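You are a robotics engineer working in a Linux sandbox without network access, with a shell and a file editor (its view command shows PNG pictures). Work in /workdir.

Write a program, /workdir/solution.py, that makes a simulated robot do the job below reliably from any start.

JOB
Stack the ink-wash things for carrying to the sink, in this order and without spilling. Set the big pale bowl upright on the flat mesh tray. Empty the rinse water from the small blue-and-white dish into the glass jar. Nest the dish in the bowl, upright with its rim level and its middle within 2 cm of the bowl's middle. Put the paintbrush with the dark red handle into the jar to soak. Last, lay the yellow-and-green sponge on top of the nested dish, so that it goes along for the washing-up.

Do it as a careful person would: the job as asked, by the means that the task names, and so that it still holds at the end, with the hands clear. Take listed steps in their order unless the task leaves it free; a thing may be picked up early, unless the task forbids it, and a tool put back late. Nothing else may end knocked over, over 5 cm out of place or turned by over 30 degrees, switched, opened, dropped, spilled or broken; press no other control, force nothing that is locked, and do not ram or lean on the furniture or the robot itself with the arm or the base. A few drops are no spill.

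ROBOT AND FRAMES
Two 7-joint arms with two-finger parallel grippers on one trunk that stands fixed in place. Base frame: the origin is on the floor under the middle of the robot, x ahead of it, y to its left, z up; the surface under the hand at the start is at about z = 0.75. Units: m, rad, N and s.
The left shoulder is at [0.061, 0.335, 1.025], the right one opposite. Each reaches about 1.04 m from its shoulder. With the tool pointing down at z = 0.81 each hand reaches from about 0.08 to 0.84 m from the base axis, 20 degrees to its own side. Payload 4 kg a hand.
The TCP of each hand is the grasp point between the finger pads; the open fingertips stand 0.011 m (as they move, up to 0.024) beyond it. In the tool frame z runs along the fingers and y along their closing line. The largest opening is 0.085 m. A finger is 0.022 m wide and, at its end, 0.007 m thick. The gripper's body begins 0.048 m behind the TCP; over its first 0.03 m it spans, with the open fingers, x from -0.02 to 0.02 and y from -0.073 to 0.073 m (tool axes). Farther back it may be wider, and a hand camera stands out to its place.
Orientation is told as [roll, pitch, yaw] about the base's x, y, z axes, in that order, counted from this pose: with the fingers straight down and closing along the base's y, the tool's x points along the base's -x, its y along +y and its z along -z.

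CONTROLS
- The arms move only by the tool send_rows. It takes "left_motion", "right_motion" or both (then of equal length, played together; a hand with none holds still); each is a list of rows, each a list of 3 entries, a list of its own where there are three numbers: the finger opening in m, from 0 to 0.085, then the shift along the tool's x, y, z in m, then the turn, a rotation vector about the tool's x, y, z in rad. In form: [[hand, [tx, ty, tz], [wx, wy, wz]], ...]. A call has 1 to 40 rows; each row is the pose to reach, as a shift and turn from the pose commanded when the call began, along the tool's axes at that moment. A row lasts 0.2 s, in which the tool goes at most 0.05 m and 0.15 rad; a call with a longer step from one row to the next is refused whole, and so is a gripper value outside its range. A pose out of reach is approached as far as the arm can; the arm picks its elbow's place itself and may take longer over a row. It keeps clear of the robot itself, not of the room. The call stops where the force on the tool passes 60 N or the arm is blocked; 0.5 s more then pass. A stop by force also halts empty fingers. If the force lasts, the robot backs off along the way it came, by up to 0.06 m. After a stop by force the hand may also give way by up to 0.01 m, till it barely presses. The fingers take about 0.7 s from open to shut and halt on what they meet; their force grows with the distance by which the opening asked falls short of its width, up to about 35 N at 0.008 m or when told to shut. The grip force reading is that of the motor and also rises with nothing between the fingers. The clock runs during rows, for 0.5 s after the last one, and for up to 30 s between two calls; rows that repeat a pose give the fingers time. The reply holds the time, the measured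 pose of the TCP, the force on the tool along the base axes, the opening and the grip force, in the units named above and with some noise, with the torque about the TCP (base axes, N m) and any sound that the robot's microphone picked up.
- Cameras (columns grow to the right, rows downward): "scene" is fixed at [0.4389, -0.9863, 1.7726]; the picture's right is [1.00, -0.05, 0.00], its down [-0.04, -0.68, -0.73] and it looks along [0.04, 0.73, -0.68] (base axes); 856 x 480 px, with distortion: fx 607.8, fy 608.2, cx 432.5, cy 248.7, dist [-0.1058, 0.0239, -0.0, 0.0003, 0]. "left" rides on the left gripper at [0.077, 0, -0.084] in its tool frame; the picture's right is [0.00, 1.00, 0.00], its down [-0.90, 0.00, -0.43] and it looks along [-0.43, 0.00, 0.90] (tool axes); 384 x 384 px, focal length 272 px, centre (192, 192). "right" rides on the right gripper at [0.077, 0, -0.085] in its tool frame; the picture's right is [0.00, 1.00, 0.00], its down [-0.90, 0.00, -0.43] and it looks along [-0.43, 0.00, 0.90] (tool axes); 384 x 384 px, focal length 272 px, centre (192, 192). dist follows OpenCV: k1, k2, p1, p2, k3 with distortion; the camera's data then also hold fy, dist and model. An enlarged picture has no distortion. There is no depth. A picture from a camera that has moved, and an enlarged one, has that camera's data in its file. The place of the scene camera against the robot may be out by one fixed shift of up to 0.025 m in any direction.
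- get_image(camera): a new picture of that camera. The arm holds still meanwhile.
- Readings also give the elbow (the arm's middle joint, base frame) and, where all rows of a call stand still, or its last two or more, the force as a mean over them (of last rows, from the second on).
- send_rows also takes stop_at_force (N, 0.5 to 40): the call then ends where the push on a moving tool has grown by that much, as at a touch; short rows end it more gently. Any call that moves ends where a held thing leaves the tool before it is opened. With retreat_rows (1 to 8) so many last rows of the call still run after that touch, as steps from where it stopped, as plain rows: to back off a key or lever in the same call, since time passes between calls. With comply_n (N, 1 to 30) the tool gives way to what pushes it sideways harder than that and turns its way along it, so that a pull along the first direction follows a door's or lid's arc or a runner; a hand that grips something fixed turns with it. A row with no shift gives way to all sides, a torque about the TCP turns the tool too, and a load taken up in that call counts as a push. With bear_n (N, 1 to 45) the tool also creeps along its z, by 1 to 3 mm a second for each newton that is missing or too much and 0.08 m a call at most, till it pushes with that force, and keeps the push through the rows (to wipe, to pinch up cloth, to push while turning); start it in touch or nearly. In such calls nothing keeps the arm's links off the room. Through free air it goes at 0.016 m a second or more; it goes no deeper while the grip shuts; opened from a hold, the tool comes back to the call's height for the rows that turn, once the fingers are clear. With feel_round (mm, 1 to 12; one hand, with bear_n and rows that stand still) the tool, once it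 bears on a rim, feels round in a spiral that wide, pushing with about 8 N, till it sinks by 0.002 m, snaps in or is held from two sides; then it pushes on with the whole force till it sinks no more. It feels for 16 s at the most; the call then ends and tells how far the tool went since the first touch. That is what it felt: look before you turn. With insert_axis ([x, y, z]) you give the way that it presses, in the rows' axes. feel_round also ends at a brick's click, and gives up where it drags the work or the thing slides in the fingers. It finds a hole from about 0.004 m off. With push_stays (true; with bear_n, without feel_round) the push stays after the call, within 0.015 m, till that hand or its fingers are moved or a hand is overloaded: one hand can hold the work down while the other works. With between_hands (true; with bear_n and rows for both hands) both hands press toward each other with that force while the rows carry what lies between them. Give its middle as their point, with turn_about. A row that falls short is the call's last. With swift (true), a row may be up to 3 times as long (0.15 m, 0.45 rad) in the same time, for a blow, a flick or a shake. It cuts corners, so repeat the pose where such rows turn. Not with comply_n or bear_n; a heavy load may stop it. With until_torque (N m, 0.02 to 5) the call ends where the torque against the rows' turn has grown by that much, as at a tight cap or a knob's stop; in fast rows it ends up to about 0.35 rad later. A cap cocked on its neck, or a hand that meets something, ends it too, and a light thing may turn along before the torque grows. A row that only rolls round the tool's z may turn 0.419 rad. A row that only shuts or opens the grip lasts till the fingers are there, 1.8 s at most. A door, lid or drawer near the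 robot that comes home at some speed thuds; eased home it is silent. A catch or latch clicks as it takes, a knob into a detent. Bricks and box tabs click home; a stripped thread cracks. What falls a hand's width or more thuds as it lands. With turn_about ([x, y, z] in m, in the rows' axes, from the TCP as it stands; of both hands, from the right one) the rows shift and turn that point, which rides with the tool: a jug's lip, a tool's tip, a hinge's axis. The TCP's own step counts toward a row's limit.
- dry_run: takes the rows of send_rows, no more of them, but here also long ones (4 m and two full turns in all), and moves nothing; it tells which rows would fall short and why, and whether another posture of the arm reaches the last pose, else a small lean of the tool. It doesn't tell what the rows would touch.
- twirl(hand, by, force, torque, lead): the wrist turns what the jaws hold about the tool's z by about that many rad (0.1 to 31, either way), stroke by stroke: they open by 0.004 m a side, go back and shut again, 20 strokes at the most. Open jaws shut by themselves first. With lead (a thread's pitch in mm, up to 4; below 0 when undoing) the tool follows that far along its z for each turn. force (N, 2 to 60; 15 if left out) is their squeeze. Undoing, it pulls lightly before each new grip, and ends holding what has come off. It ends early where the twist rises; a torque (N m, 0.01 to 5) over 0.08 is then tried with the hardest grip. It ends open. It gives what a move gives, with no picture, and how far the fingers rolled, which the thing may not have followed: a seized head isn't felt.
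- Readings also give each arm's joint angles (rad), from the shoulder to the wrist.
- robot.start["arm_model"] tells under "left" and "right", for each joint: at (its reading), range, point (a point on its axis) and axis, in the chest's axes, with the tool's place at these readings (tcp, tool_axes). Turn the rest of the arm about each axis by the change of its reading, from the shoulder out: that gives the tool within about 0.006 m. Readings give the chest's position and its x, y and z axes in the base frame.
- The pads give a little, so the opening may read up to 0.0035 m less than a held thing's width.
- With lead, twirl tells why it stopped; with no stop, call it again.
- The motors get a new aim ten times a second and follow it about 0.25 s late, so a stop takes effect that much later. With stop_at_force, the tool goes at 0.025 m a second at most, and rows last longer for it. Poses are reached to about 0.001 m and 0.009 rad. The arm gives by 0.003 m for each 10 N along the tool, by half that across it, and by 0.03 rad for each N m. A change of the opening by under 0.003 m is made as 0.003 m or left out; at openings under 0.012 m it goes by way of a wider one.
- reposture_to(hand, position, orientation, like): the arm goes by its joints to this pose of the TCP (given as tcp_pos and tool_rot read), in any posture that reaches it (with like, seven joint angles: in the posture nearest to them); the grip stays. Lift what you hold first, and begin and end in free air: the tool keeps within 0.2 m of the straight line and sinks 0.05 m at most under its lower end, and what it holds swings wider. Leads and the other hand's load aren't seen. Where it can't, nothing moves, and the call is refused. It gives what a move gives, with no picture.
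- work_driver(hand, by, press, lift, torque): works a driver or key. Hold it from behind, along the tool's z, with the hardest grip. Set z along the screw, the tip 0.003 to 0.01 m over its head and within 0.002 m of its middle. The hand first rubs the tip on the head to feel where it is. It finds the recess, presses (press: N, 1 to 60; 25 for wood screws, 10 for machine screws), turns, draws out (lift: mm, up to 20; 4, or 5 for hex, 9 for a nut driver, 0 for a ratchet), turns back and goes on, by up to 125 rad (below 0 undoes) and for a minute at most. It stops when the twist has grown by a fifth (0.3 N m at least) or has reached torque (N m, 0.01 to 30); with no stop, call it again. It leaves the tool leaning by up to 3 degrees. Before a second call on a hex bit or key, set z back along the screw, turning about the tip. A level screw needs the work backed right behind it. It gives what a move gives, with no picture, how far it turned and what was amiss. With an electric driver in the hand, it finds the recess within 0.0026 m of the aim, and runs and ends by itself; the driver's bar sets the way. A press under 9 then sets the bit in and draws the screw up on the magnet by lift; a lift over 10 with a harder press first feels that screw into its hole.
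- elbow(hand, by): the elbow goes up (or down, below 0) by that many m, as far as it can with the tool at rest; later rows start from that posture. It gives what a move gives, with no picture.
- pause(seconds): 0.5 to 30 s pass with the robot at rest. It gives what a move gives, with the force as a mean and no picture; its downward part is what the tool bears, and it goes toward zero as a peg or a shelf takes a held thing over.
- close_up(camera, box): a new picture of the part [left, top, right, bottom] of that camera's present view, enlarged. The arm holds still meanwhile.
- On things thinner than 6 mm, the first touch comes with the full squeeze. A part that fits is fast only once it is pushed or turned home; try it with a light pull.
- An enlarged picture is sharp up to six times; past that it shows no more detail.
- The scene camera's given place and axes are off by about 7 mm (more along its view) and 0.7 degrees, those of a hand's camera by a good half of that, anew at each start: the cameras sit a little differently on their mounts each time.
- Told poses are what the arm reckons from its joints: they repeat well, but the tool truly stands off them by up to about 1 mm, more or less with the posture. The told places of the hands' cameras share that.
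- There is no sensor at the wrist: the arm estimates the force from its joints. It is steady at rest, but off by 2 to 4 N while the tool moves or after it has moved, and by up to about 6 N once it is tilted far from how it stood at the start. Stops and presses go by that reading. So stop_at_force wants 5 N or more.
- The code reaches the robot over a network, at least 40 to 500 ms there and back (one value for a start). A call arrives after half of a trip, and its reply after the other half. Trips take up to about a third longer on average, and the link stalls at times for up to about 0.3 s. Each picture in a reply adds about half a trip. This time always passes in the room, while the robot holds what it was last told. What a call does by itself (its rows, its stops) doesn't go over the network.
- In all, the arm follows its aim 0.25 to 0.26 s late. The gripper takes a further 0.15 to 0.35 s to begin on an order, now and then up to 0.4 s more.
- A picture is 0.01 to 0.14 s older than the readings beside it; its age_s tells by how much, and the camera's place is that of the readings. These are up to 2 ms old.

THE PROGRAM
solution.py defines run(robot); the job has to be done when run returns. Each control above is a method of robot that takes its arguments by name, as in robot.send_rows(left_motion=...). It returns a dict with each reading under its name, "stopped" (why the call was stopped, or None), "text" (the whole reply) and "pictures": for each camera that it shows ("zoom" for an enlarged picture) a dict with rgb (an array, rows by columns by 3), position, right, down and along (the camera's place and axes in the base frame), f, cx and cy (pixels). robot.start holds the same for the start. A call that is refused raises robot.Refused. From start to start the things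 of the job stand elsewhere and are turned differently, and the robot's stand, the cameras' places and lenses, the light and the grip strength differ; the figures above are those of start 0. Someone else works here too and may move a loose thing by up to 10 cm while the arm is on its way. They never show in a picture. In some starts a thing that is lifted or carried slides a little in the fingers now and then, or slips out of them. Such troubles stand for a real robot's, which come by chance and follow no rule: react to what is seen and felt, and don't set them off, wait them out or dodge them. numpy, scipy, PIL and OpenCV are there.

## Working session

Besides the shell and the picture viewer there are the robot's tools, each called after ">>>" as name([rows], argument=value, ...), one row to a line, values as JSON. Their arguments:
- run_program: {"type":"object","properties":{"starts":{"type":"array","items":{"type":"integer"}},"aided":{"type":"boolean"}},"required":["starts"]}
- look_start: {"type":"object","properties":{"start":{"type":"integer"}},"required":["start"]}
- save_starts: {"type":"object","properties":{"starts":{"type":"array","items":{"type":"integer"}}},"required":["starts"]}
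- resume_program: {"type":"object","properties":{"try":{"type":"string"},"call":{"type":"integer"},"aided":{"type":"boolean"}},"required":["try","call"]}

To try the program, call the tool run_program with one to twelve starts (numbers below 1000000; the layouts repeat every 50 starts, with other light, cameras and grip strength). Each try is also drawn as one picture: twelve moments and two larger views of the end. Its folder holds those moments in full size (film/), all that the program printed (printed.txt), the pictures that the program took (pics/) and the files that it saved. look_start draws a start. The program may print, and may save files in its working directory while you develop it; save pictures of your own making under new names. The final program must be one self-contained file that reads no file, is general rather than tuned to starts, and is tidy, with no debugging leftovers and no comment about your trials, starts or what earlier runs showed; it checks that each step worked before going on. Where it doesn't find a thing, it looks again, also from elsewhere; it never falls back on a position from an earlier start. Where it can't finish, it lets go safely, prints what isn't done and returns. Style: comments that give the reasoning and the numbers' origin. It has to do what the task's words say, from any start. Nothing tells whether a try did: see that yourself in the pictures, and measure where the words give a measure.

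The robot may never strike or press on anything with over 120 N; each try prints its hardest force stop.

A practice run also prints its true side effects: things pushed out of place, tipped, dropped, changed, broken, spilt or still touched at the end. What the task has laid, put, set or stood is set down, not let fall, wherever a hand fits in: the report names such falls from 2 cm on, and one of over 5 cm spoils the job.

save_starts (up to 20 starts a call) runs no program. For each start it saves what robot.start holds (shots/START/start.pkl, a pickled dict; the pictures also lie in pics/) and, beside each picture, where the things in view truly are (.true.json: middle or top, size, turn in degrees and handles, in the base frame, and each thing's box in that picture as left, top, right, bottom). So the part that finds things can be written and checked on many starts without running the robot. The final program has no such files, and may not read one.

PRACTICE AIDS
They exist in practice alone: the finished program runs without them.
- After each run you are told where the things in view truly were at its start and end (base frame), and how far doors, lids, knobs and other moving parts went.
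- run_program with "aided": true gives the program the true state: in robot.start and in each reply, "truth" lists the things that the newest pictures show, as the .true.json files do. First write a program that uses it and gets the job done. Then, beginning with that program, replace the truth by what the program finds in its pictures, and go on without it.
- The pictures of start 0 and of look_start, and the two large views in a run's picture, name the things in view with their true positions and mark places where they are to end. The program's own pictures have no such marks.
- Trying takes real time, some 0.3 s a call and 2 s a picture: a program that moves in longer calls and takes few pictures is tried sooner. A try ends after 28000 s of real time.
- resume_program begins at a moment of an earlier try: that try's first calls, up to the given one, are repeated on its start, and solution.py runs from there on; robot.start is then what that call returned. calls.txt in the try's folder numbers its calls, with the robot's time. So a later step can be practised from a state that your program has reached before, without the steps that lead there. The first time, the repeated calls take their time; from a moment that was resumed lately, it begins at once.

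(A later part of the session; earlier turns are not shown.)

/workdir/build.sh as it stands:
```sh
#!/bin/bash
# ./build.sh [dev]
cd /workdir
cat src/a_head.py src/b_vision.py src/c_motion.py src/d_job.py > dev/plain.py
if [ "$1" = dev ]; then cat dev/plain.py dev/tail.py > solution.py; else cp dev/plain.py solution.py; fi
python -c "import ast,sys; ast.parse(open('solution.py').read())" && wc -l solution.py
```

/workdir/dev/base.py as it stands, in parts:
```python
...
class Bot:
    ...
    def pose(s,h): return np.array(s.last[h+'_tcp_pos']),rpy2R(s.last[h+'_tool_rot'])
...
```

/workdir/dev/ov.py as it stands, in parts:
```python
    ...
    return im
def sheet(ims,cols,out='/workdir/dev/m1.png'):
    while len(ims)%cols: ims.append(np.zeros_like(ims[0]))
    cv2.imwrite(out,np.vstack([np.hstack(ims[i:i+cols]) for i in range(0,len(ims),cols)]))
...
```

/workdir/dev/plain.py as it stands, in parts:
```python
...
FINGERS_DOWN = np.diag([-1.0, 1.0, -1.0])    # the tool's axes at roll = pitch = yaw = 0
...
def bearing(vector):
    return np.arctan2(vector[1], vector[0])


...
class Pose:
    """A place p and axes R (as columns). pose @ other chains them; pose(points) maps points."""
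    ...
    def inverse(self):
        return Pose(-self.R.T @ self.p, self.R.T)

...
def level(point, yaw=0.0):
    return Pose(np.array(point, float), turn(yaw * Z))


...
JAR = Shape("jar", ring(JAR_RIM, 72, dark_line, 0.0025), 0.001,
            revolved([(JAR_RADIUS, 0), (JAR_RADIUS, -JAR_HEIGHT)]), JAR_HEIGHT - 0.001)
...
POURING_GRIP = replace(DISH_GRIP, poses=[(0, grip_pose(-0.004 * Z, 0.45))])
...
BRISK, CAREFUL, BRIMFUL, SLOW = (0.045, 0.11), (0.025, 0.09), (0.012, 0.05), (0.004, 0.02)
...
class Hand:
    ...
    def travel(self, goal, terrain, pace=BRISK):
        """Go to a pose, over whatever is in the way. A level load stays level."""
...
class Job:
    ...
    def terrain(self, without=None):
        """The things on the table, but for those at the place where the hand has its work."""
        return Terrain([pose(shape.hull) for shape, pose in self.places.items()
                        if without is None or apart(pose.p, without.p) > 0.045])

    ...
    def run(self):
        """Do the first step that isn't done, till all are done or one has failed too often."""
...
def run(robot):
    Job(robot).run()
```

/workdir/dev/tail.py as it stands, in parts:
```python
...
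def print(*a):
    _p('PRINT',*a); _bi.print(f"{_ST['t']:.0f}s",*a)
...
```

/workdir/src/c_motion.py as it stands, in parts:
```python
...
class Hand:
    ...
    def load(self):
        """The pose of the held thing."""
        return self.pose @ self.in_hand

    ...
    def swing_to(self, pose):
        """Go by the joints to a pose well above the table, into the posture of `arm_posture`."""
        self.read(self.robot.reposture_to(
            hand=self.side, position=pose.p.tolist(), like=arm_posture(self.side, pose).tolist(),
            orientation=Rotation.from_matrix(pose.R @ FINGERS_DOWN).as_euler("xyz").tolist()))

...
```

View /workdir/runs/030_start39/film.png

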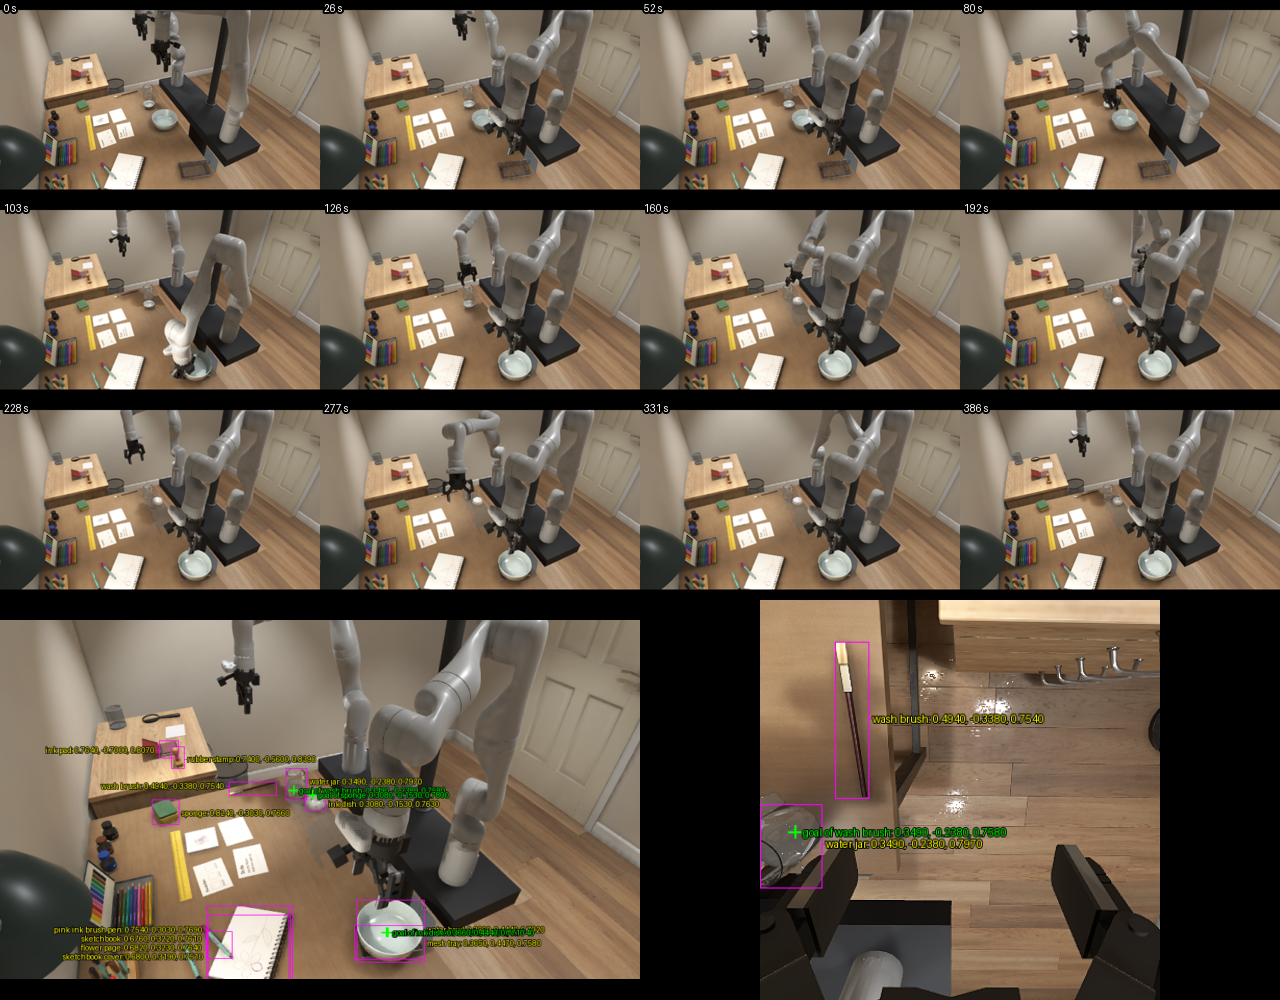

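```bash
cd /workdir/runs/030_start39 && ls pics | grep png | tr '\n' ' '; echo; ls film; cut -c1-220 calls.txt | sed -n 40,110p
```

```text
000_left.png 000_right.png 000_scene.png 006_left.png 008_left.png 016_right.png 018_right.png 023_left.png 025_left.png 029_left.png 031_left.png 034_left.png 039_left.png 042_left.png 049_left.png 052_left.png 057_right.png 059_right.png 062_right.png 064_right.png 072_right.png 077_right.png 084_right.png 086_right.png 089_right.png 091_right.png 093_right.png 097_right.png 103_right.png 105_right.png 108_right.png 110_right.png 112_right.png 117_right.png 120_right.png 122_right.png 124_right.png 127_right.png 129_right.png 131_right.png 133_right.png 137_right.png 139_right.png 141_right.png 144_right.png 146_right.png 148_right.png 150_right.png 152_right.png 155_right.png 157_right.png 164_right.png 171_right.png 173_right.png 176_right.png 178_right.png 182_right.png 
00_0s.png
01_26s.png
02_52s.png
03_80s.png
04_103s.png
05_126s.png
06_160s.png
07_192s.png
08_228s.png
09_277s.png
10_331s.png
11_386s.png
40 114.7 s send_rows
41 118.5 s send_rows
42 122.2 s send_rows
43 122.3 s get_image
44 124.2 s send_rows
45 124.3 s get_image
46 126.4 s send_rows
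47 126.6 s get_image
48 128.9 s send_rows
49 129.1 s get_image
50 135.5 s send_rows
51 137.3 s elbow
52 141.6 s send_rows
53 143.4 s elbow
54 145.6 s send_rows
55 145.8 s get_image
56 150.9 s send_rows
57 152.6 s send_rows
58 154.7 s send_rows
59 154.9 s get_image
60 160.0 s send_rows
61 161.3 s send_rows
62 163.1 s send_rows
63 165.3 s send_rows
64 166.2 s elbow
65 166.4 s get_image
66 168.4 s send_rows
67 168.5 s get_image
68 170.7 s send_rows
69 170.9 s get_image
70 173.4 s send_rows
71 173.6 s get_image
72 176.5 s send_rows
73 176.7 s get_image
74 181.8 s send_rows
75 185.4 s send_rows
76 185.6 s get_image
77 192.5 s send_rows
78 193.4 s elbow
79 195.3 s send_rows
80 198.9 s send_rows
81 199.1 s get_image
82 200.9 s send_rows
83 201.1 s get_image
84 203.2 s send_rows
85 203.4 s get_image
86 206.3 s send_rows
87 206.7 s get_image
88 209.6 s send_rows
89 209.8 s get_image
90 215.2 s send_rows
91 220.1 s send_rows
92 224.4 s send_rows
93 224.5 s get_image
94 228.0 s send_rows
95 228.1 s get_image
96 232.3 s send_rows
97 232.4 s get_image
98 237.2 s send_rows
99 237.3 s get_image
100 242.7 s send_rows
101 242.8 s get_image
102 247.4 s send_rows
103 247.6 s get_image
104 251.0 s send_rows
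105 251.2 s get_image
106 254.0 s send_rows
107 254.1 s get_image
108 258.3 s send_rows
109 261.6 s send_rows
110 261.7 s get_image
```

```bash
cd /workdir/runs/030_start39 && cat > /workdir/dev/sheet.py <<'E'
"""python dev/sheet.py cols scale run name... : the program's own pictures side by side"""
import sys,cv2,numpy as np,json,os
cols,scale=int(sys.argv[1]),float(sys.argv[2]); ims=[]
import glob
for a in sys.argv[3:]:
    if 'start' in a: run=a; continue
    p=glob.glob(f'/workdir/runs/{run}/pics/{int(a):03d}_*.png')[0]
    im=cv2.resize(cv2.imread(p),None,fx=scale,fy=scale,interpolation=cv2.INTER_CUBIC)
    j=json.load(open(p[:-4]+'.json')); print(run,a,j['position'],j['along'])
    cv2.putText(im,run.replace('_start','/')+' '+a,(4,14),0,.5,(0,255,255),1); ims.append(im)
while len(ims)%cols: ims.append(np.zeros_like(ims[0]))
cv2.imwrite('/workdir/dev/m1.png',np.vstack([np.hstack(ims[i:i+cols]) for i in range(0,len(ims),cols)]))
E
cd /workdir; python dev/sheet.py 4 1 030_start39 57 59 62 64 72 77 84 86; sed -n 44,62p runs/030_start39/calls.txt | tr '\n' ';'
```

```text
030_start39 57 [0.3052, -0.2478, 1.0695] [0.0474, -0.1619, -0.9857]
030_start39 59 [0.3827, -0.2274, 1.0709] [0.0397, -0.1589, -0.9865]
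030_start39 62 [0.3433, -0.141, 1.0106] [0.0386, -0.1619, -0.986]
030_start39 64 [0.4209, -0.119, 1.0109] [0.04, -0.1621, -0.986]
030_start39 72 [0.386, -0.1389, 0.9274] [0.0001, -0.0069, -1.0]
030_start39 77 [0.3927, -0.1621, 0.9145] [0.0034, 0.0009, -1.0]
030_start39 84 [0.3887, -0.2289, 1.0706] [-0.0408, 0.1618, -0.986]
030_start39 86 [0.3116, -0.2501, 1.0707] [-0.0399, 0.1617, -0.9861]
44 124.2 s send_rows;45 124.3 s get_image;46 126.4 s send_rows;47 126.6 s get_image;48 128.9 s send_rows;49 129.1 s get_image;50 135.5 s send_rows;51 137.3 s elbow;52 141.6 s send_rows;53 143.4 s elbow;54 145.6 s send_rows;55 145.8 s get_image;56 150.9 s send_rows;57 152.6 s send_rows;58 154.7 s send_rows;59 154.9 s get_image;60 160.0 s send_rows;61 161.3 s send_rows;62 163.1 s send_rows;
```

View /workdir/dev/m1.png

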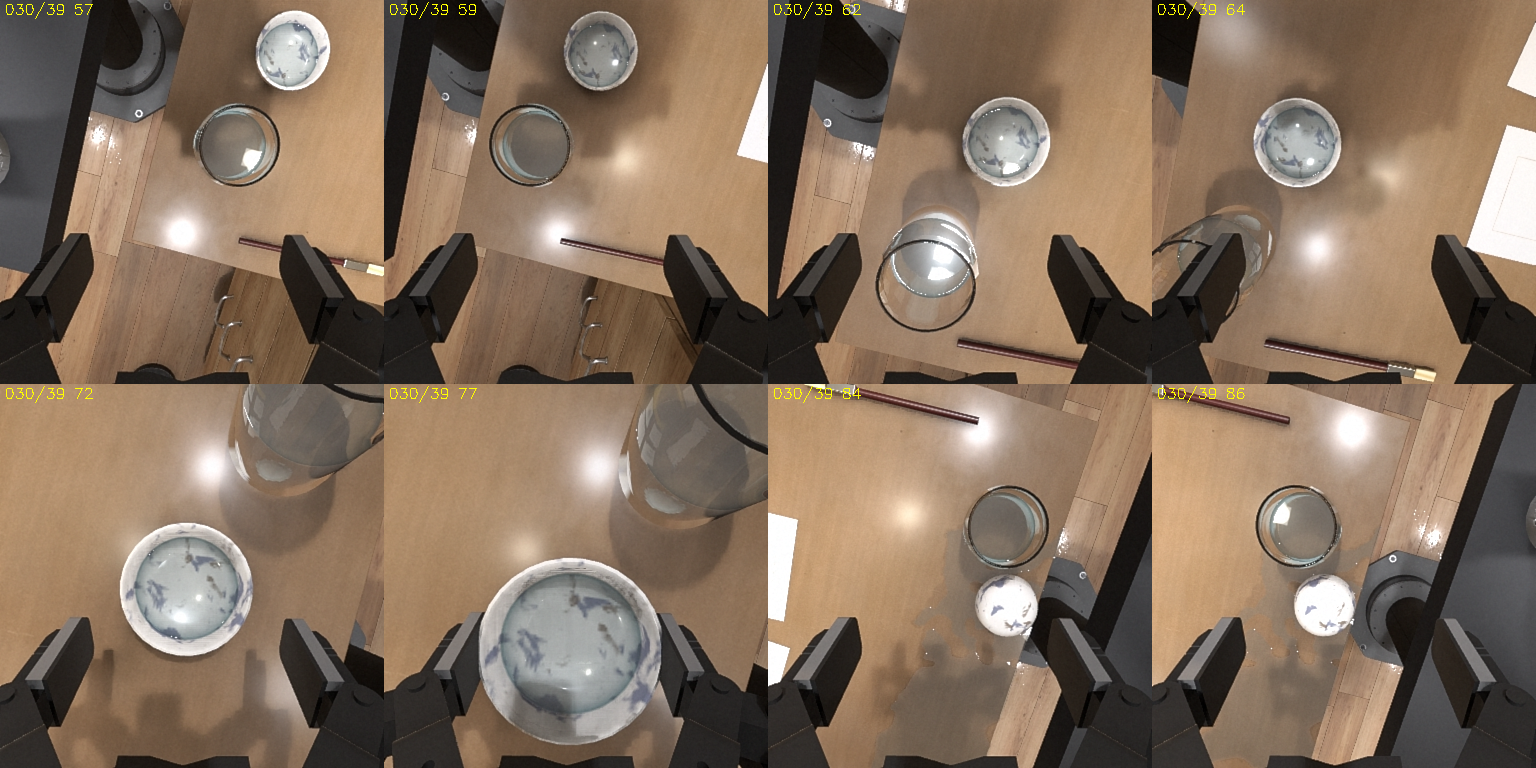

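```bash
cd /workdir && ./build.sh dev && cat dev/tr.sh; sed -n 80,140p dev/tail.py | cut -c1-220
```

```text
1479 solution.py
#!/bin/bash
# dev/tr.sh run start t0 t1 [regex]
f=$(ls -d /workdir/runs/$1_start$2)/dev.txt
echo "== $1/$2"
awk -v a=$3 -v b=$4 '{t=substr($0,2,6)+0; if(t>=a&&t<=b) print}' $f | grep -E "${5:-.}" | sed -E 's/stopped in row ([0-9]+) \([a-z]+ hand\): the force on the tool changed[^;]*;.*/STOP \1/; s/send_rows (l|r)[a-z]+/\1/; s/ +/ /g; s/\[ /[/g; s/ \]/]/g; s/true tilt/tt/' | cut -c1-${W:-210}
Hand.measure_load=_ml1
def _chosen(self,i,options,terrain,opening):
    c,P=options[i]; _p('chose',i,'of',len(options),f"cost {c:.2f} strain",np.array([strain(self.side,p) for p in P]),'crowd',[float(terrain.crowding(p(self.points(opening)))) for p in P],'J',np.round(arm_posture(self.sid
_wrap(Hand,'choose',_chosen,False)
for _n in 'survey locate take bring set_down set_aside inspect_stack inspect_jar set_bowl empty_dish nest_dish soak_brush lay_sponge recover'.split(): _wrap(Job,_n)
_run=run
def run(robot):
    t0=_time.process_time()
    try: _run(_Proxy(robot))
    except Exception:
        _p(_tb.format_exc()); raise
    finally:
        _p('cpu',_time.process_time()-t0); _pk.dump(_LOG,open('log.pkl','wb'))
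```

>>> run_program(starts=[39,32], aided=true)

```text
start 39: the program ran to its end; ended at 460 s after 187 calls; force stops 0; side effects: none; picture: runs/031_start39/film.png
truly, at the start (base frame, m): water bowl middle [0.355, 0.072, 0.775], turned 99.0 degrees; mesh tray middle [0.365, 0.447, 0.758], turned -16.0 degrees; ink dish middle [0.385, -0.128, 0.763], turned 98.0 degrees; water jar middle [0.349, -0.238, 0.797], turned -102.0 degrees; water bowl top [0.355, 0.072, 0.754], turned 99.0 degrees; wash brush middle [0.494, -0.338, 0.754], turned 3.0 degrees; sponge middle [0.824, -0.303, 0.766]
truly, at the end (base frame, m): water bowl middle [0.367, 0.445, 0.792], turned -168.0 degrees; mesh tray middle [0.365, 0.447, 0.758], turned -16.0 degrees; ink dish middle [0.366, 0.444, 0.784], turned -146.0 degrees; water jar middle [0.349, -0.238, 0.797], turned -102.0 degrees; wash brush middle [0.351, -0.258, 0.836], turned 91.0 degrees; sponge middle [0.366, 0.443, 0.813]; rubber stamp middle [0.74, -0.56, 0.839], turned -84.0 degrees; flower page middle [0.682, 0.323, 0.764], turned to -0.0 degrees (shut 0.0, open 184.0); sketchbook middle [0.676, 0.322, 0.761], turned -124.0 degrees; sketchbook cover middle [0.68, 0.319, 0.751], turned to -0.0 degrees (shut 0.0, open 90.0); pink ink brush pen middle [0.754, 0.303, 0.769], turned 24.0 degrees; ink pad middle [0.764, -0.7, 0.807], turned -90.0 degrees
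truly, parts that move: flower page turns from 0 (shut) to 184 (open) degrees: -0 at the start, -0 to -0 on the way, -0 at the end; sketchbook cover turns from 0 (shut) to 90 (open) degrees: -0 at the start, -0 to -0 on the way, -0 at the end; ink pad lid turns from 0 (shut) to 150 (open) degrees: 150 at the start, 150 to 150 on the way, 150 at the end
227s Trouble: the dish is no longer where it was
460s All done.

start 32: the program ran to its end; ended at 458 s after 182 calls; force stops 0; side effects: none; picture: runs/031_start32/film.png
truly, at the start (base frame, m): water bowl middle [0.356, 0.258, 0.775], turned 81.0 degrees; mesh tray middle [0.349, 0.455, 0.758], turned 142.0 degrees; ink dish middle [0.461, -0.16, 0.763], turned 47.0 degrees; water jar middle [0.518, -0.386, 0.797], turned -53.0 degrees; water bowl top [0.356, 0.258, 0.754], turned 81.0 degrees; wash brush middle [0.66, -0.27, 0.754], turned -4.0 degrees; sponge middle [0.822, -0.349, 0.766]; list card middle [0.605, -0.015, 0.751], turned -95.0 degrees
truly, at the end (base frame, m): water bowl middle [0.348, 0.455, 0.792], turned 141.0 degrees; mesh tray middle [0.349, 0.455, 0.758], turned 142.0 degrees; ink dish middle [0.349, 0.454, 0.784], turned 157.0 degrees; water jar middle [0.518, -0.386, 0.797], turned -53.0 degrees; wash brush middle [0.511, -0.405, 0.836], turned 73.0 degrees; sponge middle [0.348, 0.456, 0.813]; eraser middle [0.62, 0.665, 0.756], turned -18.0 degrees; case of medium leads middle [0.712, 0.571, 0.753], turned -54.0 degrees; flower page middle [0.682, 0.273, 0.764], turned to -0.0 degrees (shut 0.0, open 184.0); sketchbook middle [0.676, 0.272, 0.761], turned -124.0 degrees; sketchbook cover middle [0.68, 0.269, 0.751], turned to -0.0 degrees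 (shut 0.0, open 90.0); soft drawing pencil middle [0.645, 0.724, 0.753], turned -95.0 degrees; mechanical pencil middle [0.787, 0.541, 0.754], turned -97.0 degrees; medium drawing pencil middle [0.646, 0.757, 0.753], turned -92.0 degrees; wash card middle [0.615, -0.17, 0.751], turned -88.0 degrees; highlighter middle [0.813, 0.499, 0.756], turned -107.0 degrees
truly, parts that move: flower page turns from 0 (shut) to 184 (open) degrees: -0 at the start, -0 to -0 on the way, -0 at the end; sketchbook cover turns from 0 (shut) to 90 (open) degrees: -0 at the start, -0 to -0 on the way, -0 at the end
231s Trouble: the dish is no longer where it was
458s All done.
```

```bash
cd /workdir && W=260 dev/tr.sh 031 39 138 200; sed -n 50,75p runs/030_start32/calls.txt | tr '\n' ';'; ls runs/030_start32/pics | grep png | tr '\n' ' '
```

```text
== 031/39
[138.9 c 49] r 5 [0.434 -0.169 0.908] J [0.06 0.41 -0.19 1.88 -0.27 0.88 1.78] op 0.0851 F [2.0, -1.6, -0.3]
[138.9 c 50] #18 fit dish m0.98 s1.00 [0.384 -0.129 0.777] tilt 2.0 err [-1.6 -1.1 0.1] tt 0
[138.9 c 50] chose 19 of 24 cost 0.00 strain [0.387 0.462] crowd [0.0, 0.2] J [0.85 0.76 0. 1.88 0.51 0.83 -2.58]
[145.7 c 51] r 26 [0.415 -0.149 0.878] J [1.18 0.34 0.71 2.26 -0.22 0.28 -0.24] op 0.0851 F [2.5, -0.7, 1.8]
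[147.4 c 52] elbow right 0 [0.415 -0.149 0.878] J [0.98 0.31 0.46 2.26 0.12 0.28 -0.58] op 0.0851 F [-0.4, 0.1, 1.3] right hand out of reach, approached as far as the arm can: row 1
[151.7 c 53] r 18 [0.395 -0.126 0.876] J [1.49 0.66 0.93 1.93 -0.11 0.84 -1.62] op 0.0851 F [1.7, -0.4, 1.5]
[153.9 c 54] elbow right 0 [0.395 -0.126 0.876] J [1.06 0.52 0.27 1.91 0.37 0.88 -2.1] op 0.0851 F [1.1, 0.8, 0.8] right hand out of reach, approached as far as the arm can: row 1
[156.2 c 55] r 8 [0.378 -0.108 0.818] J [1.09 0.7 0.3 1.83 0.23 0.9 -2.32] op 0.0851 F [0.5, 0.4, 1.3]
[156.2 c 56] #19 confirm dish m0.99 s1.00 [0.385 -0.131 0.777] tilt 0.0 err [-0.5 -3.1 0.5] tt 0
[161.5 c 57] r 22 [0.385 -0.13 0.773] J [1.04 0.78 0.28 1.89 0.26 0.76 -2.33] op 0.0851 F [0.9, -0.6, 2.5]
[163.2 c 58] r 3 [0.385 -0.13 0.773] J [1.03 0.78 0.28 1.89 0.26 0.76 -2.33] op 0.0751 F [0.7, -0.4, 3.7]
[165.2 c 59] r 7 [0.384 -0.13 0.805] J [1.04 0.7 0.29 1.88 0.26 0.83 -2.3] op 0.0751 F [-0.3, -1.0, -2.7]
[165.2 c 60] #20 load dish seen [0.383 -0.132 0.809] tilt 0.1 err [-1.7 -2.8 0.1] tt 0 true in tool [-0.005 -0.001 0.008]
[165.2 c 60] > bring right jar 
[165.2 c 60] chose 20 of 24 cost 0.00 strain [0.19 0.224 0.115 0.052 0.051 0.054 0.048 0.039 0.026 0.013 0.003 0. 0. 0. 0. 0. 0. 0. 0. 0.] crowd [0.0, 0.0, 0.0, 0.0, 0.0, 0.0, 0.0, 0.0, 0.0, 0.0, 0.0, 0.0, 0.0, 0.0, 0.0, 0.0, 0.0, 0.0, 0.0, 0.0] J [-0.38 1.01 
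[171.5 c 61] r 24 [0.335 -0.213 0.894] J [1.09 0.3 0.32 2.21 0.47 0.82 -2.18] op 0.074 F [0.8, 0.2, 0.3]
[171.5 c 62] #21 load dish seen [0.334 -0.215 0.897] tilt 0.3 err [-1. -2.9 0.9] tt 1 true in tool [-0.006 -0.001 0.009]
[171.5 c 62] #21 confirm jar m1.00 s0.46 [0.348 -0.24 0.844] tilt 0.0 err [-0.9 -2.5 0.5] tt 0
[171.5 c 63] dry every row is in reach
[173.8 c 64] r 5 [0.335 -0.215 0.875] J [1.09 0.36 0.32 2.24 0.48 0.75 -2.21] op 0.074 F [0.5, -1.0, 1.1]
[173.8 c 65] #22 load dish seen [0.334 -0.216 0.879] tilt 0.2 err [-0.8 -3.5 0.3] tt 1 true in tool [-0.006 -0.002 0.008]
[180.2 c 66] r 27 [0.354 -0.248 0.891] J [-0.44 1.02 -0.09 1.72 -0.61 1.63 -0.29] op 0.074 F [1.5, -0.2, -4.0]
[184.0 c 67] pause right 0 [0.354 -0.248 0.891] J [-0.44 1.02 -0.09 1.72 -0.61 1.63 -0.29] op 0.074 F [1.6, -0.2, -4.0]
[184.0 c 68] #23 load dish seen [0.353 -0.248 0.891] tilt 102.9 err [-2.7 1.9 0.5] tt 99 true in tool [-0.005 -0.002 0.01]
[191.5 c 69] r 32 [0.335 -0.217 0.88] J [0.99 0.33 0.21 2.23 0.51 0.78 -2.23] op 0.074 F [-0.3, -1.5, 0.2]
[191.5 c 70] #24 load dish seen [0.334 -0.216 0.879] tilt 0.4 err [-1.6 -0.4 -4.8] tt 4 true in tool [-0.004 -0.002 0.009]
[191.5 c 70] > nest_dish
[191.5 c 70] > take right dish
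[191.5 c 70] > set_aside right 
[191.5 c 70] chose 23 of 312 cost 0.00 strain [0.015 0.041] crowd [0.0, 0.0] J [1.21 0.79 0. 1.79 0.77 0.67 -2.1]
[197.4 c 71] r 24 [0.355 0.071 0.809] J [1.21 0.72 0. 1.78 0.7 0.72 -2.01] op 0.0736 F [1.2, -2.4, -0.6]
[197.4 c 72] #25 load dish seen [0.354 0.071 0.807] tilt 0.1 err [-0.7 -3.3 -5.6] tt 7 true in tool [-0.004 -0.004 0.008]
[197.4 c 72] > set_down right 
[199.1 c 73] r 3 [0.355 0.07 0.809] J [1.21 0.72 0. 1.78 0.7 0.72 -2.01] op 0.0736 F [1.1, -2.4, -0.6]
50 138.4 s send_rows;51 140.1 s send_rows;52 141.9 s send_rows;53 143.2 s send_rows;54 145.2 s send_rows;55 148.2 s send_rows;56 148.4 s get_image;57 150.4 s send_rows;58 150.7 s get_image;59 154.1 s send_rows;60 154.3 s get_image;61 156.8 s send_rows;62 157.0 s get_image;63 159.4 s send_rows;64 161.0 s elbow;65 161.3 s get_image;66 166.6 s send_rows;67 168.5 s send_rows;68 170.7 s send_rows;69 170.9 s get_image;70 177.0 s send_rows;71 182.6 s send_rows;72 182.9 s get_image;73 183.4 s dry_run;74 185.2 s send_rows;75 185.4 s get_image;000_left.png 000_right.png 000_scene.png 006_left.png 008_left.png 016_right.png 018_right.png 023_left.png 025_left.png 028_left.png 030_left.png 033_left.png 038_left.png 041_left.png 048_left.png 051_left.png 055_right.png 057_right.png 060_right.png 062_right.png 064_right.png 073_right.png 075_right.png 077_right.png 080_right.png 083_right.png 088_right.png 092_right.png 095_right.png 099_right.png 102_right.png 106_right.png 119_left.png 121_left.png 123_left.png 128_left.png 130_left.png 138_left.png 140_left.png 144_right.png 146_right.png 148_right.png 150_right.png 154_right.png 160_right.png 163_right.png 172_right.png 174_right.png 178_right.png 180_right.png 182_right.png 186_right.png 190_right.png 202_left.png 204_left.png 208_left.png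 212_left.png 214_left.png 221_left.png 223_left.png 
```

```bash
cd /workdir && cat > solution.py <<'E'
def run(robot):
    print(robot.start["text"])
    print(robot.start.get("truth"))
    r = robot.get_image(camera="right")
    print([t for t in r.get("truth") or [] if t["name"] in ("ink dish", "water jar")])
E
```

```text
(no output)
```

>>> resume_program(try="030_start39", call=60, aided=true)

```text
start 39: the program ran to its end; ended at 160 s after 1 calls; force stops 0; side effects: ink dish tipped; spilled 23 ml or g; ink dish was dropped, not set down; something was spilt; picture: runs/032_start39/film.png
truly, at the start (base frame, m): water bowl middle [0.355, 0.072, 0.775], turned 99.0 degrees; mesh tray middle [0.365, 0.447, 0.758], turned -16.0 degrees; ink dish middle [0.385, -0.128, 0.763], turned 98.0 degrees; water jar middle [0.349, -0.238, 0.797], turned -102.0 degrees; water bowl top [0.355, 0.072, 0.754], turned 99.0 degrees; wash brush middle [0.494, -0.338, 0.754], turned 3.0 degrees; sponge middle [0.824, -0.303, 0.766]
truly, at the end (base frame, m): water bowl middle [0.366, 0.444, 0.792], turned -179.0 degrees; mesh tray middle [0.365, 0.447, 0.758], turned -16.0 degrees; ink dish middle [0.308, -0.153, 0.763], turned -64.0 degrees; water jar middle [0.349, -0.238, 0.797], turned -102.0 degrees; water bowl top [0.366, 0.444, 0.771], turned -179.0 degrees; wash brush middle [0.494, -0.338, 0.754], turned 3.0 degrees; sponge middle [0.824, -0.303, 0.766]; wash card middle [0.615, -0.12, 0.751], turned -88.0 degrees; flower page middle [0.682, 0.323, 0.764], turned to -0.0 degrees (shut 0.0, open 184.0); sketchbook middle [0.676, 0.322, 0.761], turned -124.0 degrees; sketchbook cover middle [0.68, 0.319, 0.751], turned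 to -0.0 degrees (shut 0.0, open 90.0); list card middle [0.605, 0.035, 0.751], turned -95.0 degrees; mixing tile middle [0.728, -0.115, 0.753], turned -93.0 degrees; pink ink brush pen middle [0.754, 0.303, 0.769], turned 24.0 degrees
truly, parts that move: flower page turns from 0 (shut) to 184 (open) degrees: -0 at the start, -0 to -0 on the way, -0 at the end; sketchbook cover turns from 0 (shut) to 90 (open) degrees: -0 at the start, -0 to -0 on the way, -0 at the end
w 21 (right hand): the held thing left the tool; the commanded pose is now the measured one
[{'name': 'water bowl', 'centre': [0.366, 0.444, 0.792], 'size': [0.16, 0.156, 0.051], 'yaw': -179.0, 'tilt': 0, 'foot_top_z': [0.767, 0.817]}, {'name': 'mesh tray', 'centre': [0.365, 0.447, 0.758], 'size': [0.15, 0.09, 0.017], 'yaw': -16.0, 'tilt': 0, 'foot_top_z': [0.75, 0.767]}, {'name': 'ink dish', 'centre': [0.308, -0.151, 0.766], 'size': [0.076, 0.074, 0.027], 'yaw': -82.0, 'tilt': 176, 'foot_top_z': [0.75, 0.783]}, {'name': 'water jar', 'centre': [0.349, -0.238, 0.797], 'size': [0.074, 0.074, 0.095], 'yaw': -102.0, 'tilt': 0, 'foot_top_z': [0.75, 0.845]}, {'name': 'water bowl', 'top': [0.366, 0.444, 0.771], 'size': [0.098, 0.098], 'yaw': -179.0}, {'name': 'wash brush', 'centre': [0.494, -0.338, 0.754], 'size': [0.19, 0.012, 0.008], 'yaw': 3.0, 'tilt': 0, 'foot_top_z': [0.75, 0.758]}, {'name': 'sponge', 'centre': [0.824, -0.303, 0.766], 'corners': [[0.864, -0.34, 0.753], [0.842, -0.253, 0.753], [0.784, -0.267, 0.767], [0.805, -0.354, 0.779]], 'top_z': 0.782}, {'name': 'wash card', 'centre': [0.615, -0.12, 0.751], 'size': [0.127, 0.089, 0.001], 'yaw': -88.0, 'tilt': 0, 'foot_top_z': [0.75, 0.751]}, {'name': 'flower page', 'centre': [0.682, 0.323, 0.764], 'handles': [[0.706, 0.233, 0.764]], 'moves': 'turns',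 'axis': [-0.56, -0.83, 0.0], 'pivot': [0.679, 0.447, 0.761], 'now': -0.0, 'shut_open': [0.0, 184.0]}, {'name': 'sketchbook', 'centre': [0.676, 0.322, 0.761], 'size': [0.211, 0.154, 0.021], 'yaw': -124.0, 'tilt': 0, 'foot_top_z': [0.75, 0.771]}, {'name': 'sketchbook cover', 'centre': [0.68, 0.319, 0.751], 'handles': [[0.742, 0.283, 0.751]], 'moves': 'turns', 'axis': [0.56, 0.83, 0.0], 'pivot': [0.685, 0.443, 0.751], 'now': -0.0, 'shut_open': [0.0, 90.0]}, {'name': 'list card', 'centre': [0.605, 0.035, 0.751], 'size': [0.127, 0.089, 0.001], 'yaw': -95.0, 'tilt': 0, 'foot_top_z': [0.75, 0.751]}, {'name': 'mixing tile', 'centre': [0.728, -0.115, 0.753], 'size': [0.1, 0.1, 0.007], 'yaw': -93.0, 'tilt': 0, 'foot_top_z': [0.75, 0.757]}, {'name': 'pink ink brush pen', 'centre': [0.754, 0.303, 0.769], 'size': [0.01, 0.01, 0.104], 'yaw': 24.0, 'tilt': 81, 'foot_top_z': [0.754, 0.784]}]
[{'name': 'ink dish', 'centre': [0.307, -0.154, 0.764], 'size': [0.076, 0.074, 0.027], 'yaw': -65.0, 'tilt': 179, 'foot_top_z': [0.75, 0.777]}, {'name': 'water jar', 'centre': [0.349, -0.238, 0.797], 'size': [0.074, 0.074, 0.095], 'yaw': -102.0, 'tilt': 0, 'foot_top_z': [0.75, 0.845]}]
```

```bash
cd /workdir && ./build.sh; ls runs | tail -2; cat runs/032_start39/printed.txt | cut -c1-500
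```

```text
1387 solution.py
031_start39
032_start39
t: 160.0
left_tcp_pos: [0.4585, 0.4697, 1.03]
left_tool_rot: [-0.005, 0.099, -3.138]
left_wrist_force: [0.7, 1.0, 0.1]
left_torque: [-0.17, 0.08, -0.25]
left_opening: 0.0851
left_grip_force: 0.1
left_joint angles: [-0.398, 0.225, -0.045, 1.66, -0.021, 1.161, 0.36]
left_elbow: [0.144, 0.371, 1.435]
right_tcp_pos: [0.337, -0.21, 0.8916]
right_tool_rot: [-0.005, 0.44, 2.082]
right_wrist_force: [0.7, 0.6, 0.4]
right_torque: [-0.05, 0.04, -0.05]
right_opening: 0.0603
right_grip_force: 0.0
right_joint angles: [1.264, 0.333, 0.539, 2.211, 0.377, 0.775, -2.087]
right_elbow: [0.1088, -0.197, 1.4212]
right joints allow a turn about the tool's z of: [1.745, -6.283]
chest position: [0.0001, 0.0001, 1.0247]
chest axes: [[1.0, 0.0, 0.0], [0.0, 1.0, 0.0001], [0.0, -0.0001, 1.0]]
stopped in row 21 (right hand): the held thing left the tool; the commanded pose is now the measured one
[{'name': 'water bowl', 'centre': [0.366, 0.444, 0.792], 'size': [0.16, 0.156, 0.051], 'yaw': -179.0, 'tilt': 0, 'foot_top_z': [0.767, 0.817]}, {'name': 'mesh tray', 'centre': [0.365, 0.447, 0.758], 'size': [0.15, 0.09, 0.017], 'yaw': -16.0, 'tilt': 0, 'foot_top_z': [0.75, 0.767]}, {'name': 'ink dish', 'centre': [0.308, -0.151, 0.766], 'size': [0.076, 0.074, 0.027], 'yaw': -82.0, 'tilt': 176, 'foot_top_z': [0.75, 0.783]}, {'name': 'water jar', 'centre': [0.349, -0.238, 0.797], 'size': [0.074, 0.
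[{'name': 'ink dish', 'centre': [0.307, -0.154, 0.764], 'size': [0.076, 0.074, 0.027], 'yaw': -65.0, 'tilt': 179, 'foot_top_z': [0.75, 0.777]}, {'name': 'water jar', 'centre': [0.349, -0.238, 0.797], 'size': [0.074, 0.074, 0.095], 'yaw': -102.0, 'tilt': 0, 'foot_top_z': [0.75, 0.845]}]
```

```bash
cd /workdir && cat dev/plain.py > solution.py && cat >> solution.py <<'E'

def run(robot):
    np.set_printoptions(precision=4, suppress=True)
    job = Job(robot); hand = job.right
    r = robot.get_image(camera="right")
    T = {t["name"]: t for t in r["truth"] if "centre" in t}
    hand.asked = 0.06; hand.grip = POURING_GRIP
    job.places[JAR] = level([0.349, -0.238, 0.844])
    load = level(np.array(T["ink dish"]["centre"]) + 0.0135 * Z, bearing(hand.pose.R[:, 0]))
    hand.in_hand = hand.as_taken = hand.pose.inverse() @ load
    goal = Pose(np.array([0.335, -0.213, 0.894]), Rotation.from_euler("xyz", [-0.005, 0.44, 2.09]).as_matrix() @ FINGERS_DOWN)
    print("from", hand.pose.p, robot.start["right_tool_rot"], hand.opening, robot.start["right_grip_force"])
    got = []
    follow = hand.follow
    hand.follow = lambda poses, pace, **k: got.extend(poses)
    hand.untwist = lambda t: None
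    hand.travel(goal, job.terrain(), BRIMFUL)
    for i in range(0, len(got), 4):
        try:
            follow(got[i:i + 4], BRIMFUL)
        except Trouble as e:
            print("trouble", e, hand.pose.p); break
        r = robot.get_image(camera="right")
        t = [t for t in r["truth"] if t["name"] == "ink dish"][0]
        print(r["t"], hand.pose.p, "open", hand.opening, r["right_grip_force"], "in tool", hand.pose.inverse()(np.array(t["centre"])), "tilt", t["tilt"], "yaw", t["yaw"], "foot", t["foot_top_z"])
E
```

```text
(no output)
```

>>> resume_program(try="030_start39", call=59, aided=true)

```text
start 39: the program crashed; ended at 155 s after 0 calls; force stops 0; side effects: ink dish is still touched; picture: runs/033_start39/film.png
truly, at the start (base frame, m): water bowl middle [0.355, 0.072, 0.775], turned 99.0 degrees; mesh tray middle [0.365, 0.447, 0.758], turned -16.0 degrees; ink dish middle [0.385, -0.128, 0.763], turned 98.0 degrees; water jar middle [0.349, -0.238, 0.797], turned -102.0 degrees; water bowl top [0.355, 0.072, 0.754], turned 99.0 degrees; wash brush middle [0.494, -0.338, 0.754], turned 3.0 degrees; sponge middle [0.824, -0.303, 0.766]
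truly, at the end (base frame, m): water bowl middle [0.366, 0.444, 0.792], turned -179.0 degrees; mesh tray middle [0.365, 0.447, 0.758], turned -16.0 degrees; ink dish middle [0.385, -0.128, 0.796], turned 99.0 degrees; water jar middle [0.349, -0.238, 0.797], turned -102.0 degrees; water bowl top [0.366, 0.444, 0.771], turned -179.0 degrees; wash brush middle [0.494, -0.338, 0.754], turned 3.0 degrees; sponge middle [0.824, -0.303, 0.766]; wash card middle [0.615, -0.12, 0.751], turned -88.0 degrees; list card middle [0.605, 0.035, 0.751], turned -95.0 degrees; mixing tile middle [0.728, -0.115, 0.753], turned -93.0 degrees; flower page middle [0.682, 0.323, 0.764], turned to -0.0 degrees (shut 0.0, open 184.0); sketchbook middle [0.676, 0.322, 0.761], turned -124.0 degrees; sketchbook cover middle [0.68, 0.319, 0.751], turned to -0.0 degrees (shut 0.0, open 90.0); swatch card middle [0.725, 0.055, 0.751], turned -86.0 degrees; pink ink brush pen middle [0.754, 0.303, 0.769], turned 24.0 degrees; ruler middle [0.808, -0.04, 0.751], turned -91.0 degrees
truly, parts that move: flower page turns from 0 (shut) to 184 (open) degrees: -0 at the start, -0 to -0 on the way, -0 at the end; sketchbook cover turns from 0 (shut) to 90 (open) degrees: -0 at the start, -0 to -0 on the way, -0 at the end
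Traceback (most recent call last):
  File "solution.py", line 1391, in run
    job = Job(robot); hand = job.right
  File "solution.py", line 1015, in __init__
    self.left, self.right = Hand(robot, "left"), Hand(robot, "right")
                            ~~~~^^^^^^^^^^^^^^^
  File "solution.py", line 703, in __init__
    picture = robot.start["pictures"][side]
              ~~~~~~~~~~~~~~~~~~~~~~~^^^^^^
KeyError: 'left'
```

```bash
cd /workdir && ./build.sh; cat runs/033_start39/printed.txt | cut -c1-300; ls runs/033_start39/pics | grep png | tr '\n' ' '
```

```text
1387 solution.py
Traceback (most recent call last):
  File "solution.py", line 1391, in run
    job = Job(robot); hand = job.right
  File "solution.py", line 1015, in __init__
    self.left, self.right = Hand(robot, "left"), Hand(robot, "right")
                            ~~~~^^^^^^^^^^^^^^^
  File "solution.py", line 703, in __init__
    picture = robot.start["pictures"][side]
              ~~~~~~~~~~~~~~~~~~~~~~~^^^^^^
KeyError: 'left'
078_right.png 
```

```bash
cd /workdir && cat > dev/t_carry.py <<'E'

def run(robot):
    np.set_printoptions(precision=4, suppress=True)
    robot.start["pictures"]["left"] = robot.start["pictures"]["right"]
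    job = Job(robot); hand = job.right
    r = robot.get_image(camera="right")
    T = {t["name"]: t for t in r["truth"] if "centre" in t}
    hand.asked = 0.06; hand.grip = POURING_GRIP
    job.places[JAR] = level([0.349, -0.238, 0.844])
    load = level(np.array(T["ink dish"]["centre"]) + 0.0135 * Z, bearing(hand.pose.R[:, 0]))
    hand.in_hand = hand.as_taken = hand.pose.inverse() @ load
    goal = Pose(np.array([0.335, -0.213, 0.894]), Rotation.from_euler("xyz", [-0.005, 0.44, 2.09]).as_matrix() @ FINGERS_DOWN)
    print("from", hand.pose.p, robot.start["right_tool_rot"], hand.opening, robot.start["right_grip_force"])
    got = []
    follow = hand.follow
    hand.follow = lambda poses, pace, **k: got.extend(poses)
    hand.untwist = lambda t: None
    hand.travel(goal, job.terrain(), BRIMFUL)
    for i in range(0, len(got), 4):
        try:
            follow(got[i:i + 4], BRIMFUL)
        except Trouble as e:
            print("trouble", e, hand.pose.p); break
        r = robot.get_image(camera="right")
        t = [t for t in r["truth"] if t["name"] == "ink dish"][0]
        print(r["t"], hand.pose.p, "open", hand.opening, r["right_grip_force"], "in tool", hand.pose.inverse()(np.array(t["centre"])), "tilt", t["tilt"], "yaw", t["yaw"], "foot", t["foot_top_z"])
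E
cat dev/plain.py dev/t_carry.py > solution.py
```

```text
(no output)
```

>>> resume_program(try="030_start39", call=59, aided=true)

```text
start 39: the program crashed; ended at 159 s after 3 calls; force stops 0; side effects: ink dish is still touched; picture: runs/034_start39/film.png
truly, at the start (base frame, m): water bowl middle [0.355, 0.072, 0.775], turned 99.0 degrees; mesh tray middle [0.365, 0.447, 0.758], turned -16.0 degrees; ink dish middle [0.385, -0.128, 0.763], turned 98.0 degrees; water jar middle [0.349, -0.238, 0.797], turned -102.0 degrees; water bowl top [0.355, 0.072, 0.754], turned 99.0 degrees; wash brush middle [0.494, -0.338, 0.754], turned 3.0 degrees; sponge middle [0.824, -0.303, 0.766]
truly, at the end (base frame, m): water bowl middle [0.366, 0.444, 0.792], turned -179.0 degrees; mesh tray middle [0.365, 0.447, 0.758], turned -16.0 degrees; ink dish middle [0.38, -0.137, 0.874], turned 100.0 degrees; water jar middle [0.349, -0.238, 0.797], turned -102.0 degrees; water bowl top [0.366, 0.444, 0.771], turned -179.0 degrees; wash brush middle [0.494, -0.338, 0.754], turned 3.0 degrees; sponge middle [0.824, -0.303, 0.766]; wash card middle [0.615, -0.12, 0.751], turned -88.0 degrees; list card middle [0.605, 0.035, 0.751], turned -95.0 degrees; mixing tile middle [0.728, -0.115, 0.753], turned -93.0 degrees; flower page middle [0.682, 0.323, 0.764], turned to -0.0 degrees (shut 0.0, open 184.0); sketchbook middle [0.676, 0.322, 0.761], turned -124.0 degrees; sketchbook cover middle [0.68, 0.319, 0.751], turned to -0.0 degrees (shut 0.0, open 90.0); swatch card middle [0.725, 0.055, 0.751], turned -86.0 degrees; pink ink brush pen middle [0.754, 0.303, 0.769], turned 24.0 degrees
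truly, parts that move: flower page turns from 0 (shut) to 184 (open) degrees: -0 at the start, -0 to -0 on the way, -0 at the end; sketchbook cover turns from 0 (shut) to 90 (open) degrees: -0 at the start, -0 to -0 on the way, -0 at the end
from [ 0.3848 -0.13    0.8053] [-0.004, 0.445, 1.836] 0.0751 34.9
Traceback (most recent call last):
  File "solution.py", line 1413, in run
    print(r["t"], hand.pose.p, "open", hand.opening, r["right_grip_force"], "in tool", hand.pose.inverse()(np.array(t["centre"])), "tilt", t["tilt"], "yaw", t["yaw"], "foot", t["foot_top_z"])
          ~^^^^^
KeyError: 't'
```

```bash
cd /workdir && ./build.sh; ls runs/034_start39/pics | grep png | tr '\n' ' '
```

```text
1387 solution.py
079_right.png 080_right.png 082_right.png 
```

```bash
cd /workdir && sed -i 's/print(r\["t"\], /print(r["text"][:9].strip(), /' dev/t_carry.py && cat dev/plain.py dev/t_carry.py > solution.py
```

```text
(no output)
```

>>> resume_program(try="030_start39", call=59, aided=true)

```text
start 39: the program crashed; ended at 159 s after 3 calls; force stops 0; side effects: ink dish is still touched; picture: runs/035_start39/film.png
truly, at the start (base frame, m): water bowl middle [0.355, 0.072, 0.775], turned 99.0 degrees; mesh tray middle [0.365, 0.447, 0.758], turned -16.0 degrees; ink dish middle [0.385, -0.128, 0.763], turned 98.0 degrees; water jar middle [0.349, -0.238, 0.797], turned -102.0 degrees; water bowl top [0.355, 0.072, 0.754], turned 99.0 degrees; wash brush middle [0.494, -0.338, 0.754], turned 3.0 degrees; sponge middle [0.824, -0.303, 0.766]
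truly, at the end (base frame, m): water bowl middle [0.366, 0.444, 0.792], turned -179.0 degrees; mesh tray middle [0.365, 0.447, 0.758], turned -16.0 degrees; ink dish middle [0.381, -0.137, 0.874], turned 100.0 degrees; water jar middle [0.349, -0.238, 0.797], turned -102.0 degrees; water bowl top [0.366, 0.444, 0.771], turned -179.0 degrees; wash brush middle [0.494, -0.338, 0.754], turned 3.0 degrees; sponge middle [0.824, -0.303, 0.766]; wash card middle [0.615, -0.12, 0.751], turned -88.0 degrees; list card middle [0.605, 0.035, 0.751], turned -95.0 degrees; mixing tile middle [0.728, -0.115, 0.753], turned -93.0 degrees; flower page middle [0.682, 0.323, 0.764], turned to -0.0 degrees (shut 0.0, open 184.0); sketchbook middle [0.676, 0.322, 0.761], turned -124.0 degrees; sketchbook cover middle [0.68, 0.319, 0.751], turned to -0.0 degrees (shut 0.0, open 90.0); swatch card middle [0.725, 0.055, 0.751], turned -86.0 degrees; pink ink brush pen middle [0.754, 0.303, 0.769], turned 24.0 degrees
truly, parts that move: flower page turns from 0 (shut) to 184 (open) degrees: -0 at the start, -0 to -0 on the way, -0 at the end; sketchbook cover turns from 0 (shut) to 90 (open) degrees: -0 at the start, -0 to -0 on the way, -0 at the end
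from [ 0.3848 -0.13    0.8053] [-0.004, 0.445, 1.836] 0.0751 34.9
Traceback (most recent call last):
  File "solution.py", line 1413, in run
    print(r["text"][:9].strip(), hand.pose.p, "open", hand.opening, r["right_grip_force"], "in tool", hand.pose.inverse()(np.array(t["centre"])), "tilt", t["tilt"], "yaw", t["yaw"], "foot", t["foot_top_z"])
                                                                    ~^^^^^^^^^^^^^^^^^^^^
KeyError: 'right_grip_force'
```

```bash
cd /workdir && ./build.sh; ls runs/035_start39/pics | grep png | tr '\n' ' '
```

```text
1387 solution.py
079_right.png 080_right.png 082_right.png 
```

```bash
cd /workdir && sed -i 's/ r\["right_grip_force"\], "in tool"/ "in tool"/' dev/t_carry.py && tail -1 dev/t_carry.py && cat dev/plain.py dev/t_carry.py > solution.py
```

```text
        print(r["text"][:9].strip(), hand.pose.p, "open", hand.opening, "in tool", hand.pose.inverse()(np.array(t["centre"])), "tilt", t["tilt"], "yaw", t["yaw"], "foot", t["foot_top_z"])
```

>>> resume_program(try="030_start39", call=59, aided=true)

```text
start 39: the program ran to its end; ended at 167 s after 12 calls; force stops 0; side effects: ink dish tipped; spilled 22 ml or g; ink dish was dropped, not set down; something was spilt; picture: runs/036_start39/film.png
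truly, at the start (base frame, m): water bowl middle [0.355, 0.072, 0.775], turned 99.0 degrees; mesh tray middle [0.365, 0.447, 0.758], turned -16.0 degrees; ink dish middle [0.385, -0.128, 0.763], turned 98.0 degrees; water jar middle [0.349, -0.238, 0.797], turned -102.0 degrees; water bowl top [0.355, 0.072, 0.754], turned 99.0 degrees; wash brush middle [0.494, -0.338, 0.754], turned 3.0 degrees; sponge middle [0.824, -0.303, 0.766]
truly, at the end (base frame, m): water bowl middle [0.366, 0.444, 0.792], turned -179.0 degrees; mesh tray middle [0.365, 0.447, 0.758], turned -16.0 degrees; ink dish middle [0.366, -0.164, 0.766], turned -73.0 degrees; water jar middle [0.349, -0.238, 0.797], turned -102.0 degrees; water bowl top [0.366, 0.444, 0.771], turned -179.0 degrees; wash brush middle [0.494, -0.338, 0.754], turned 3.0 degrees; sponge middle [0.824, -0.303, 0.766]; wash card middle [0.615, -0.12, 0.751], turned -88.0 degrees; list card middle [0.605, 0.035, 0.751], turned -95.0 degrees; flower page middle [0.682, 0.323, 0.764], turned to -0.0 degrees (shut 0.0, open 184.0); sketchbook middle [0.676, 0.322, 0.761], turned -124.0 degrees; sketchbook cover middle [0.68, 0.319, 0.751], turned to -0.0 degrees (shut 0.0, open 90.0); mixing tile middle [0.728, -0.115, 0.753], turned -93.0 degrees; pink ink brush pen middle [0.754, 0.303, 0.769], turned 24.0 degrees
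truly, parts that move: flower page turns from 0 (shut) to 184 (open) degrees: -0 at the start, -0 to -0 on the way, -0 at the end; sketchbook cover turns from 0 (shut) to 90 (open) degrees: -0 at the start, -0 to -0 on the way, -0 at the end
from [ 0.3848 -0.13    0.8053] [-0.004, 0.445, 1.836] 0.0751 34.9
taken [ 0.3798 -0.1389  0.8834] open 0.0751 in tool [-0.0056 -0.0007  0.0077] tilt 0 yaw 100.0 foot [0.86, 0.887]
taken [ 0.3726 -0.1489  0.892 ] open 0.0751 in tool [-0.0058 -0.001   0.0083] tilt 0 yaw 102.0 foot [0.869, 0.896]
taken [ 0.3674 -0.1605  0.8919] open 0.0751 in tool [-0.0053 -0.001   0.0084] tilt 0 yaw 104.0 foot [0.869, 0.896]
taken [ 0.3595 -0.1715  0.8921] open 0.0751 in tool [-0.0054 -0.001   0.0086] tilt 0 yaw 106.0 foot [0.869, 0.896]
taken [ 0.3539 -0.1826  0.8914] open 0.0751 in tool [-0.0053 -0.0007  0.0079] tilt 0 yaw 108.0 foot [0.868, 0.895]
trouble the dish is not in the right hand [ 0.346  -0.1935  0.8923]
```

```bash
cd /workdir && ./build.sh; ls runs/036_start39/pics | grep png | tr '\n' ' '
```

```text
1387 solution.py
079_right.png 080_right.png 082_right.png 084_right.png 086_right.png 089_right.png 091_right.png 
```

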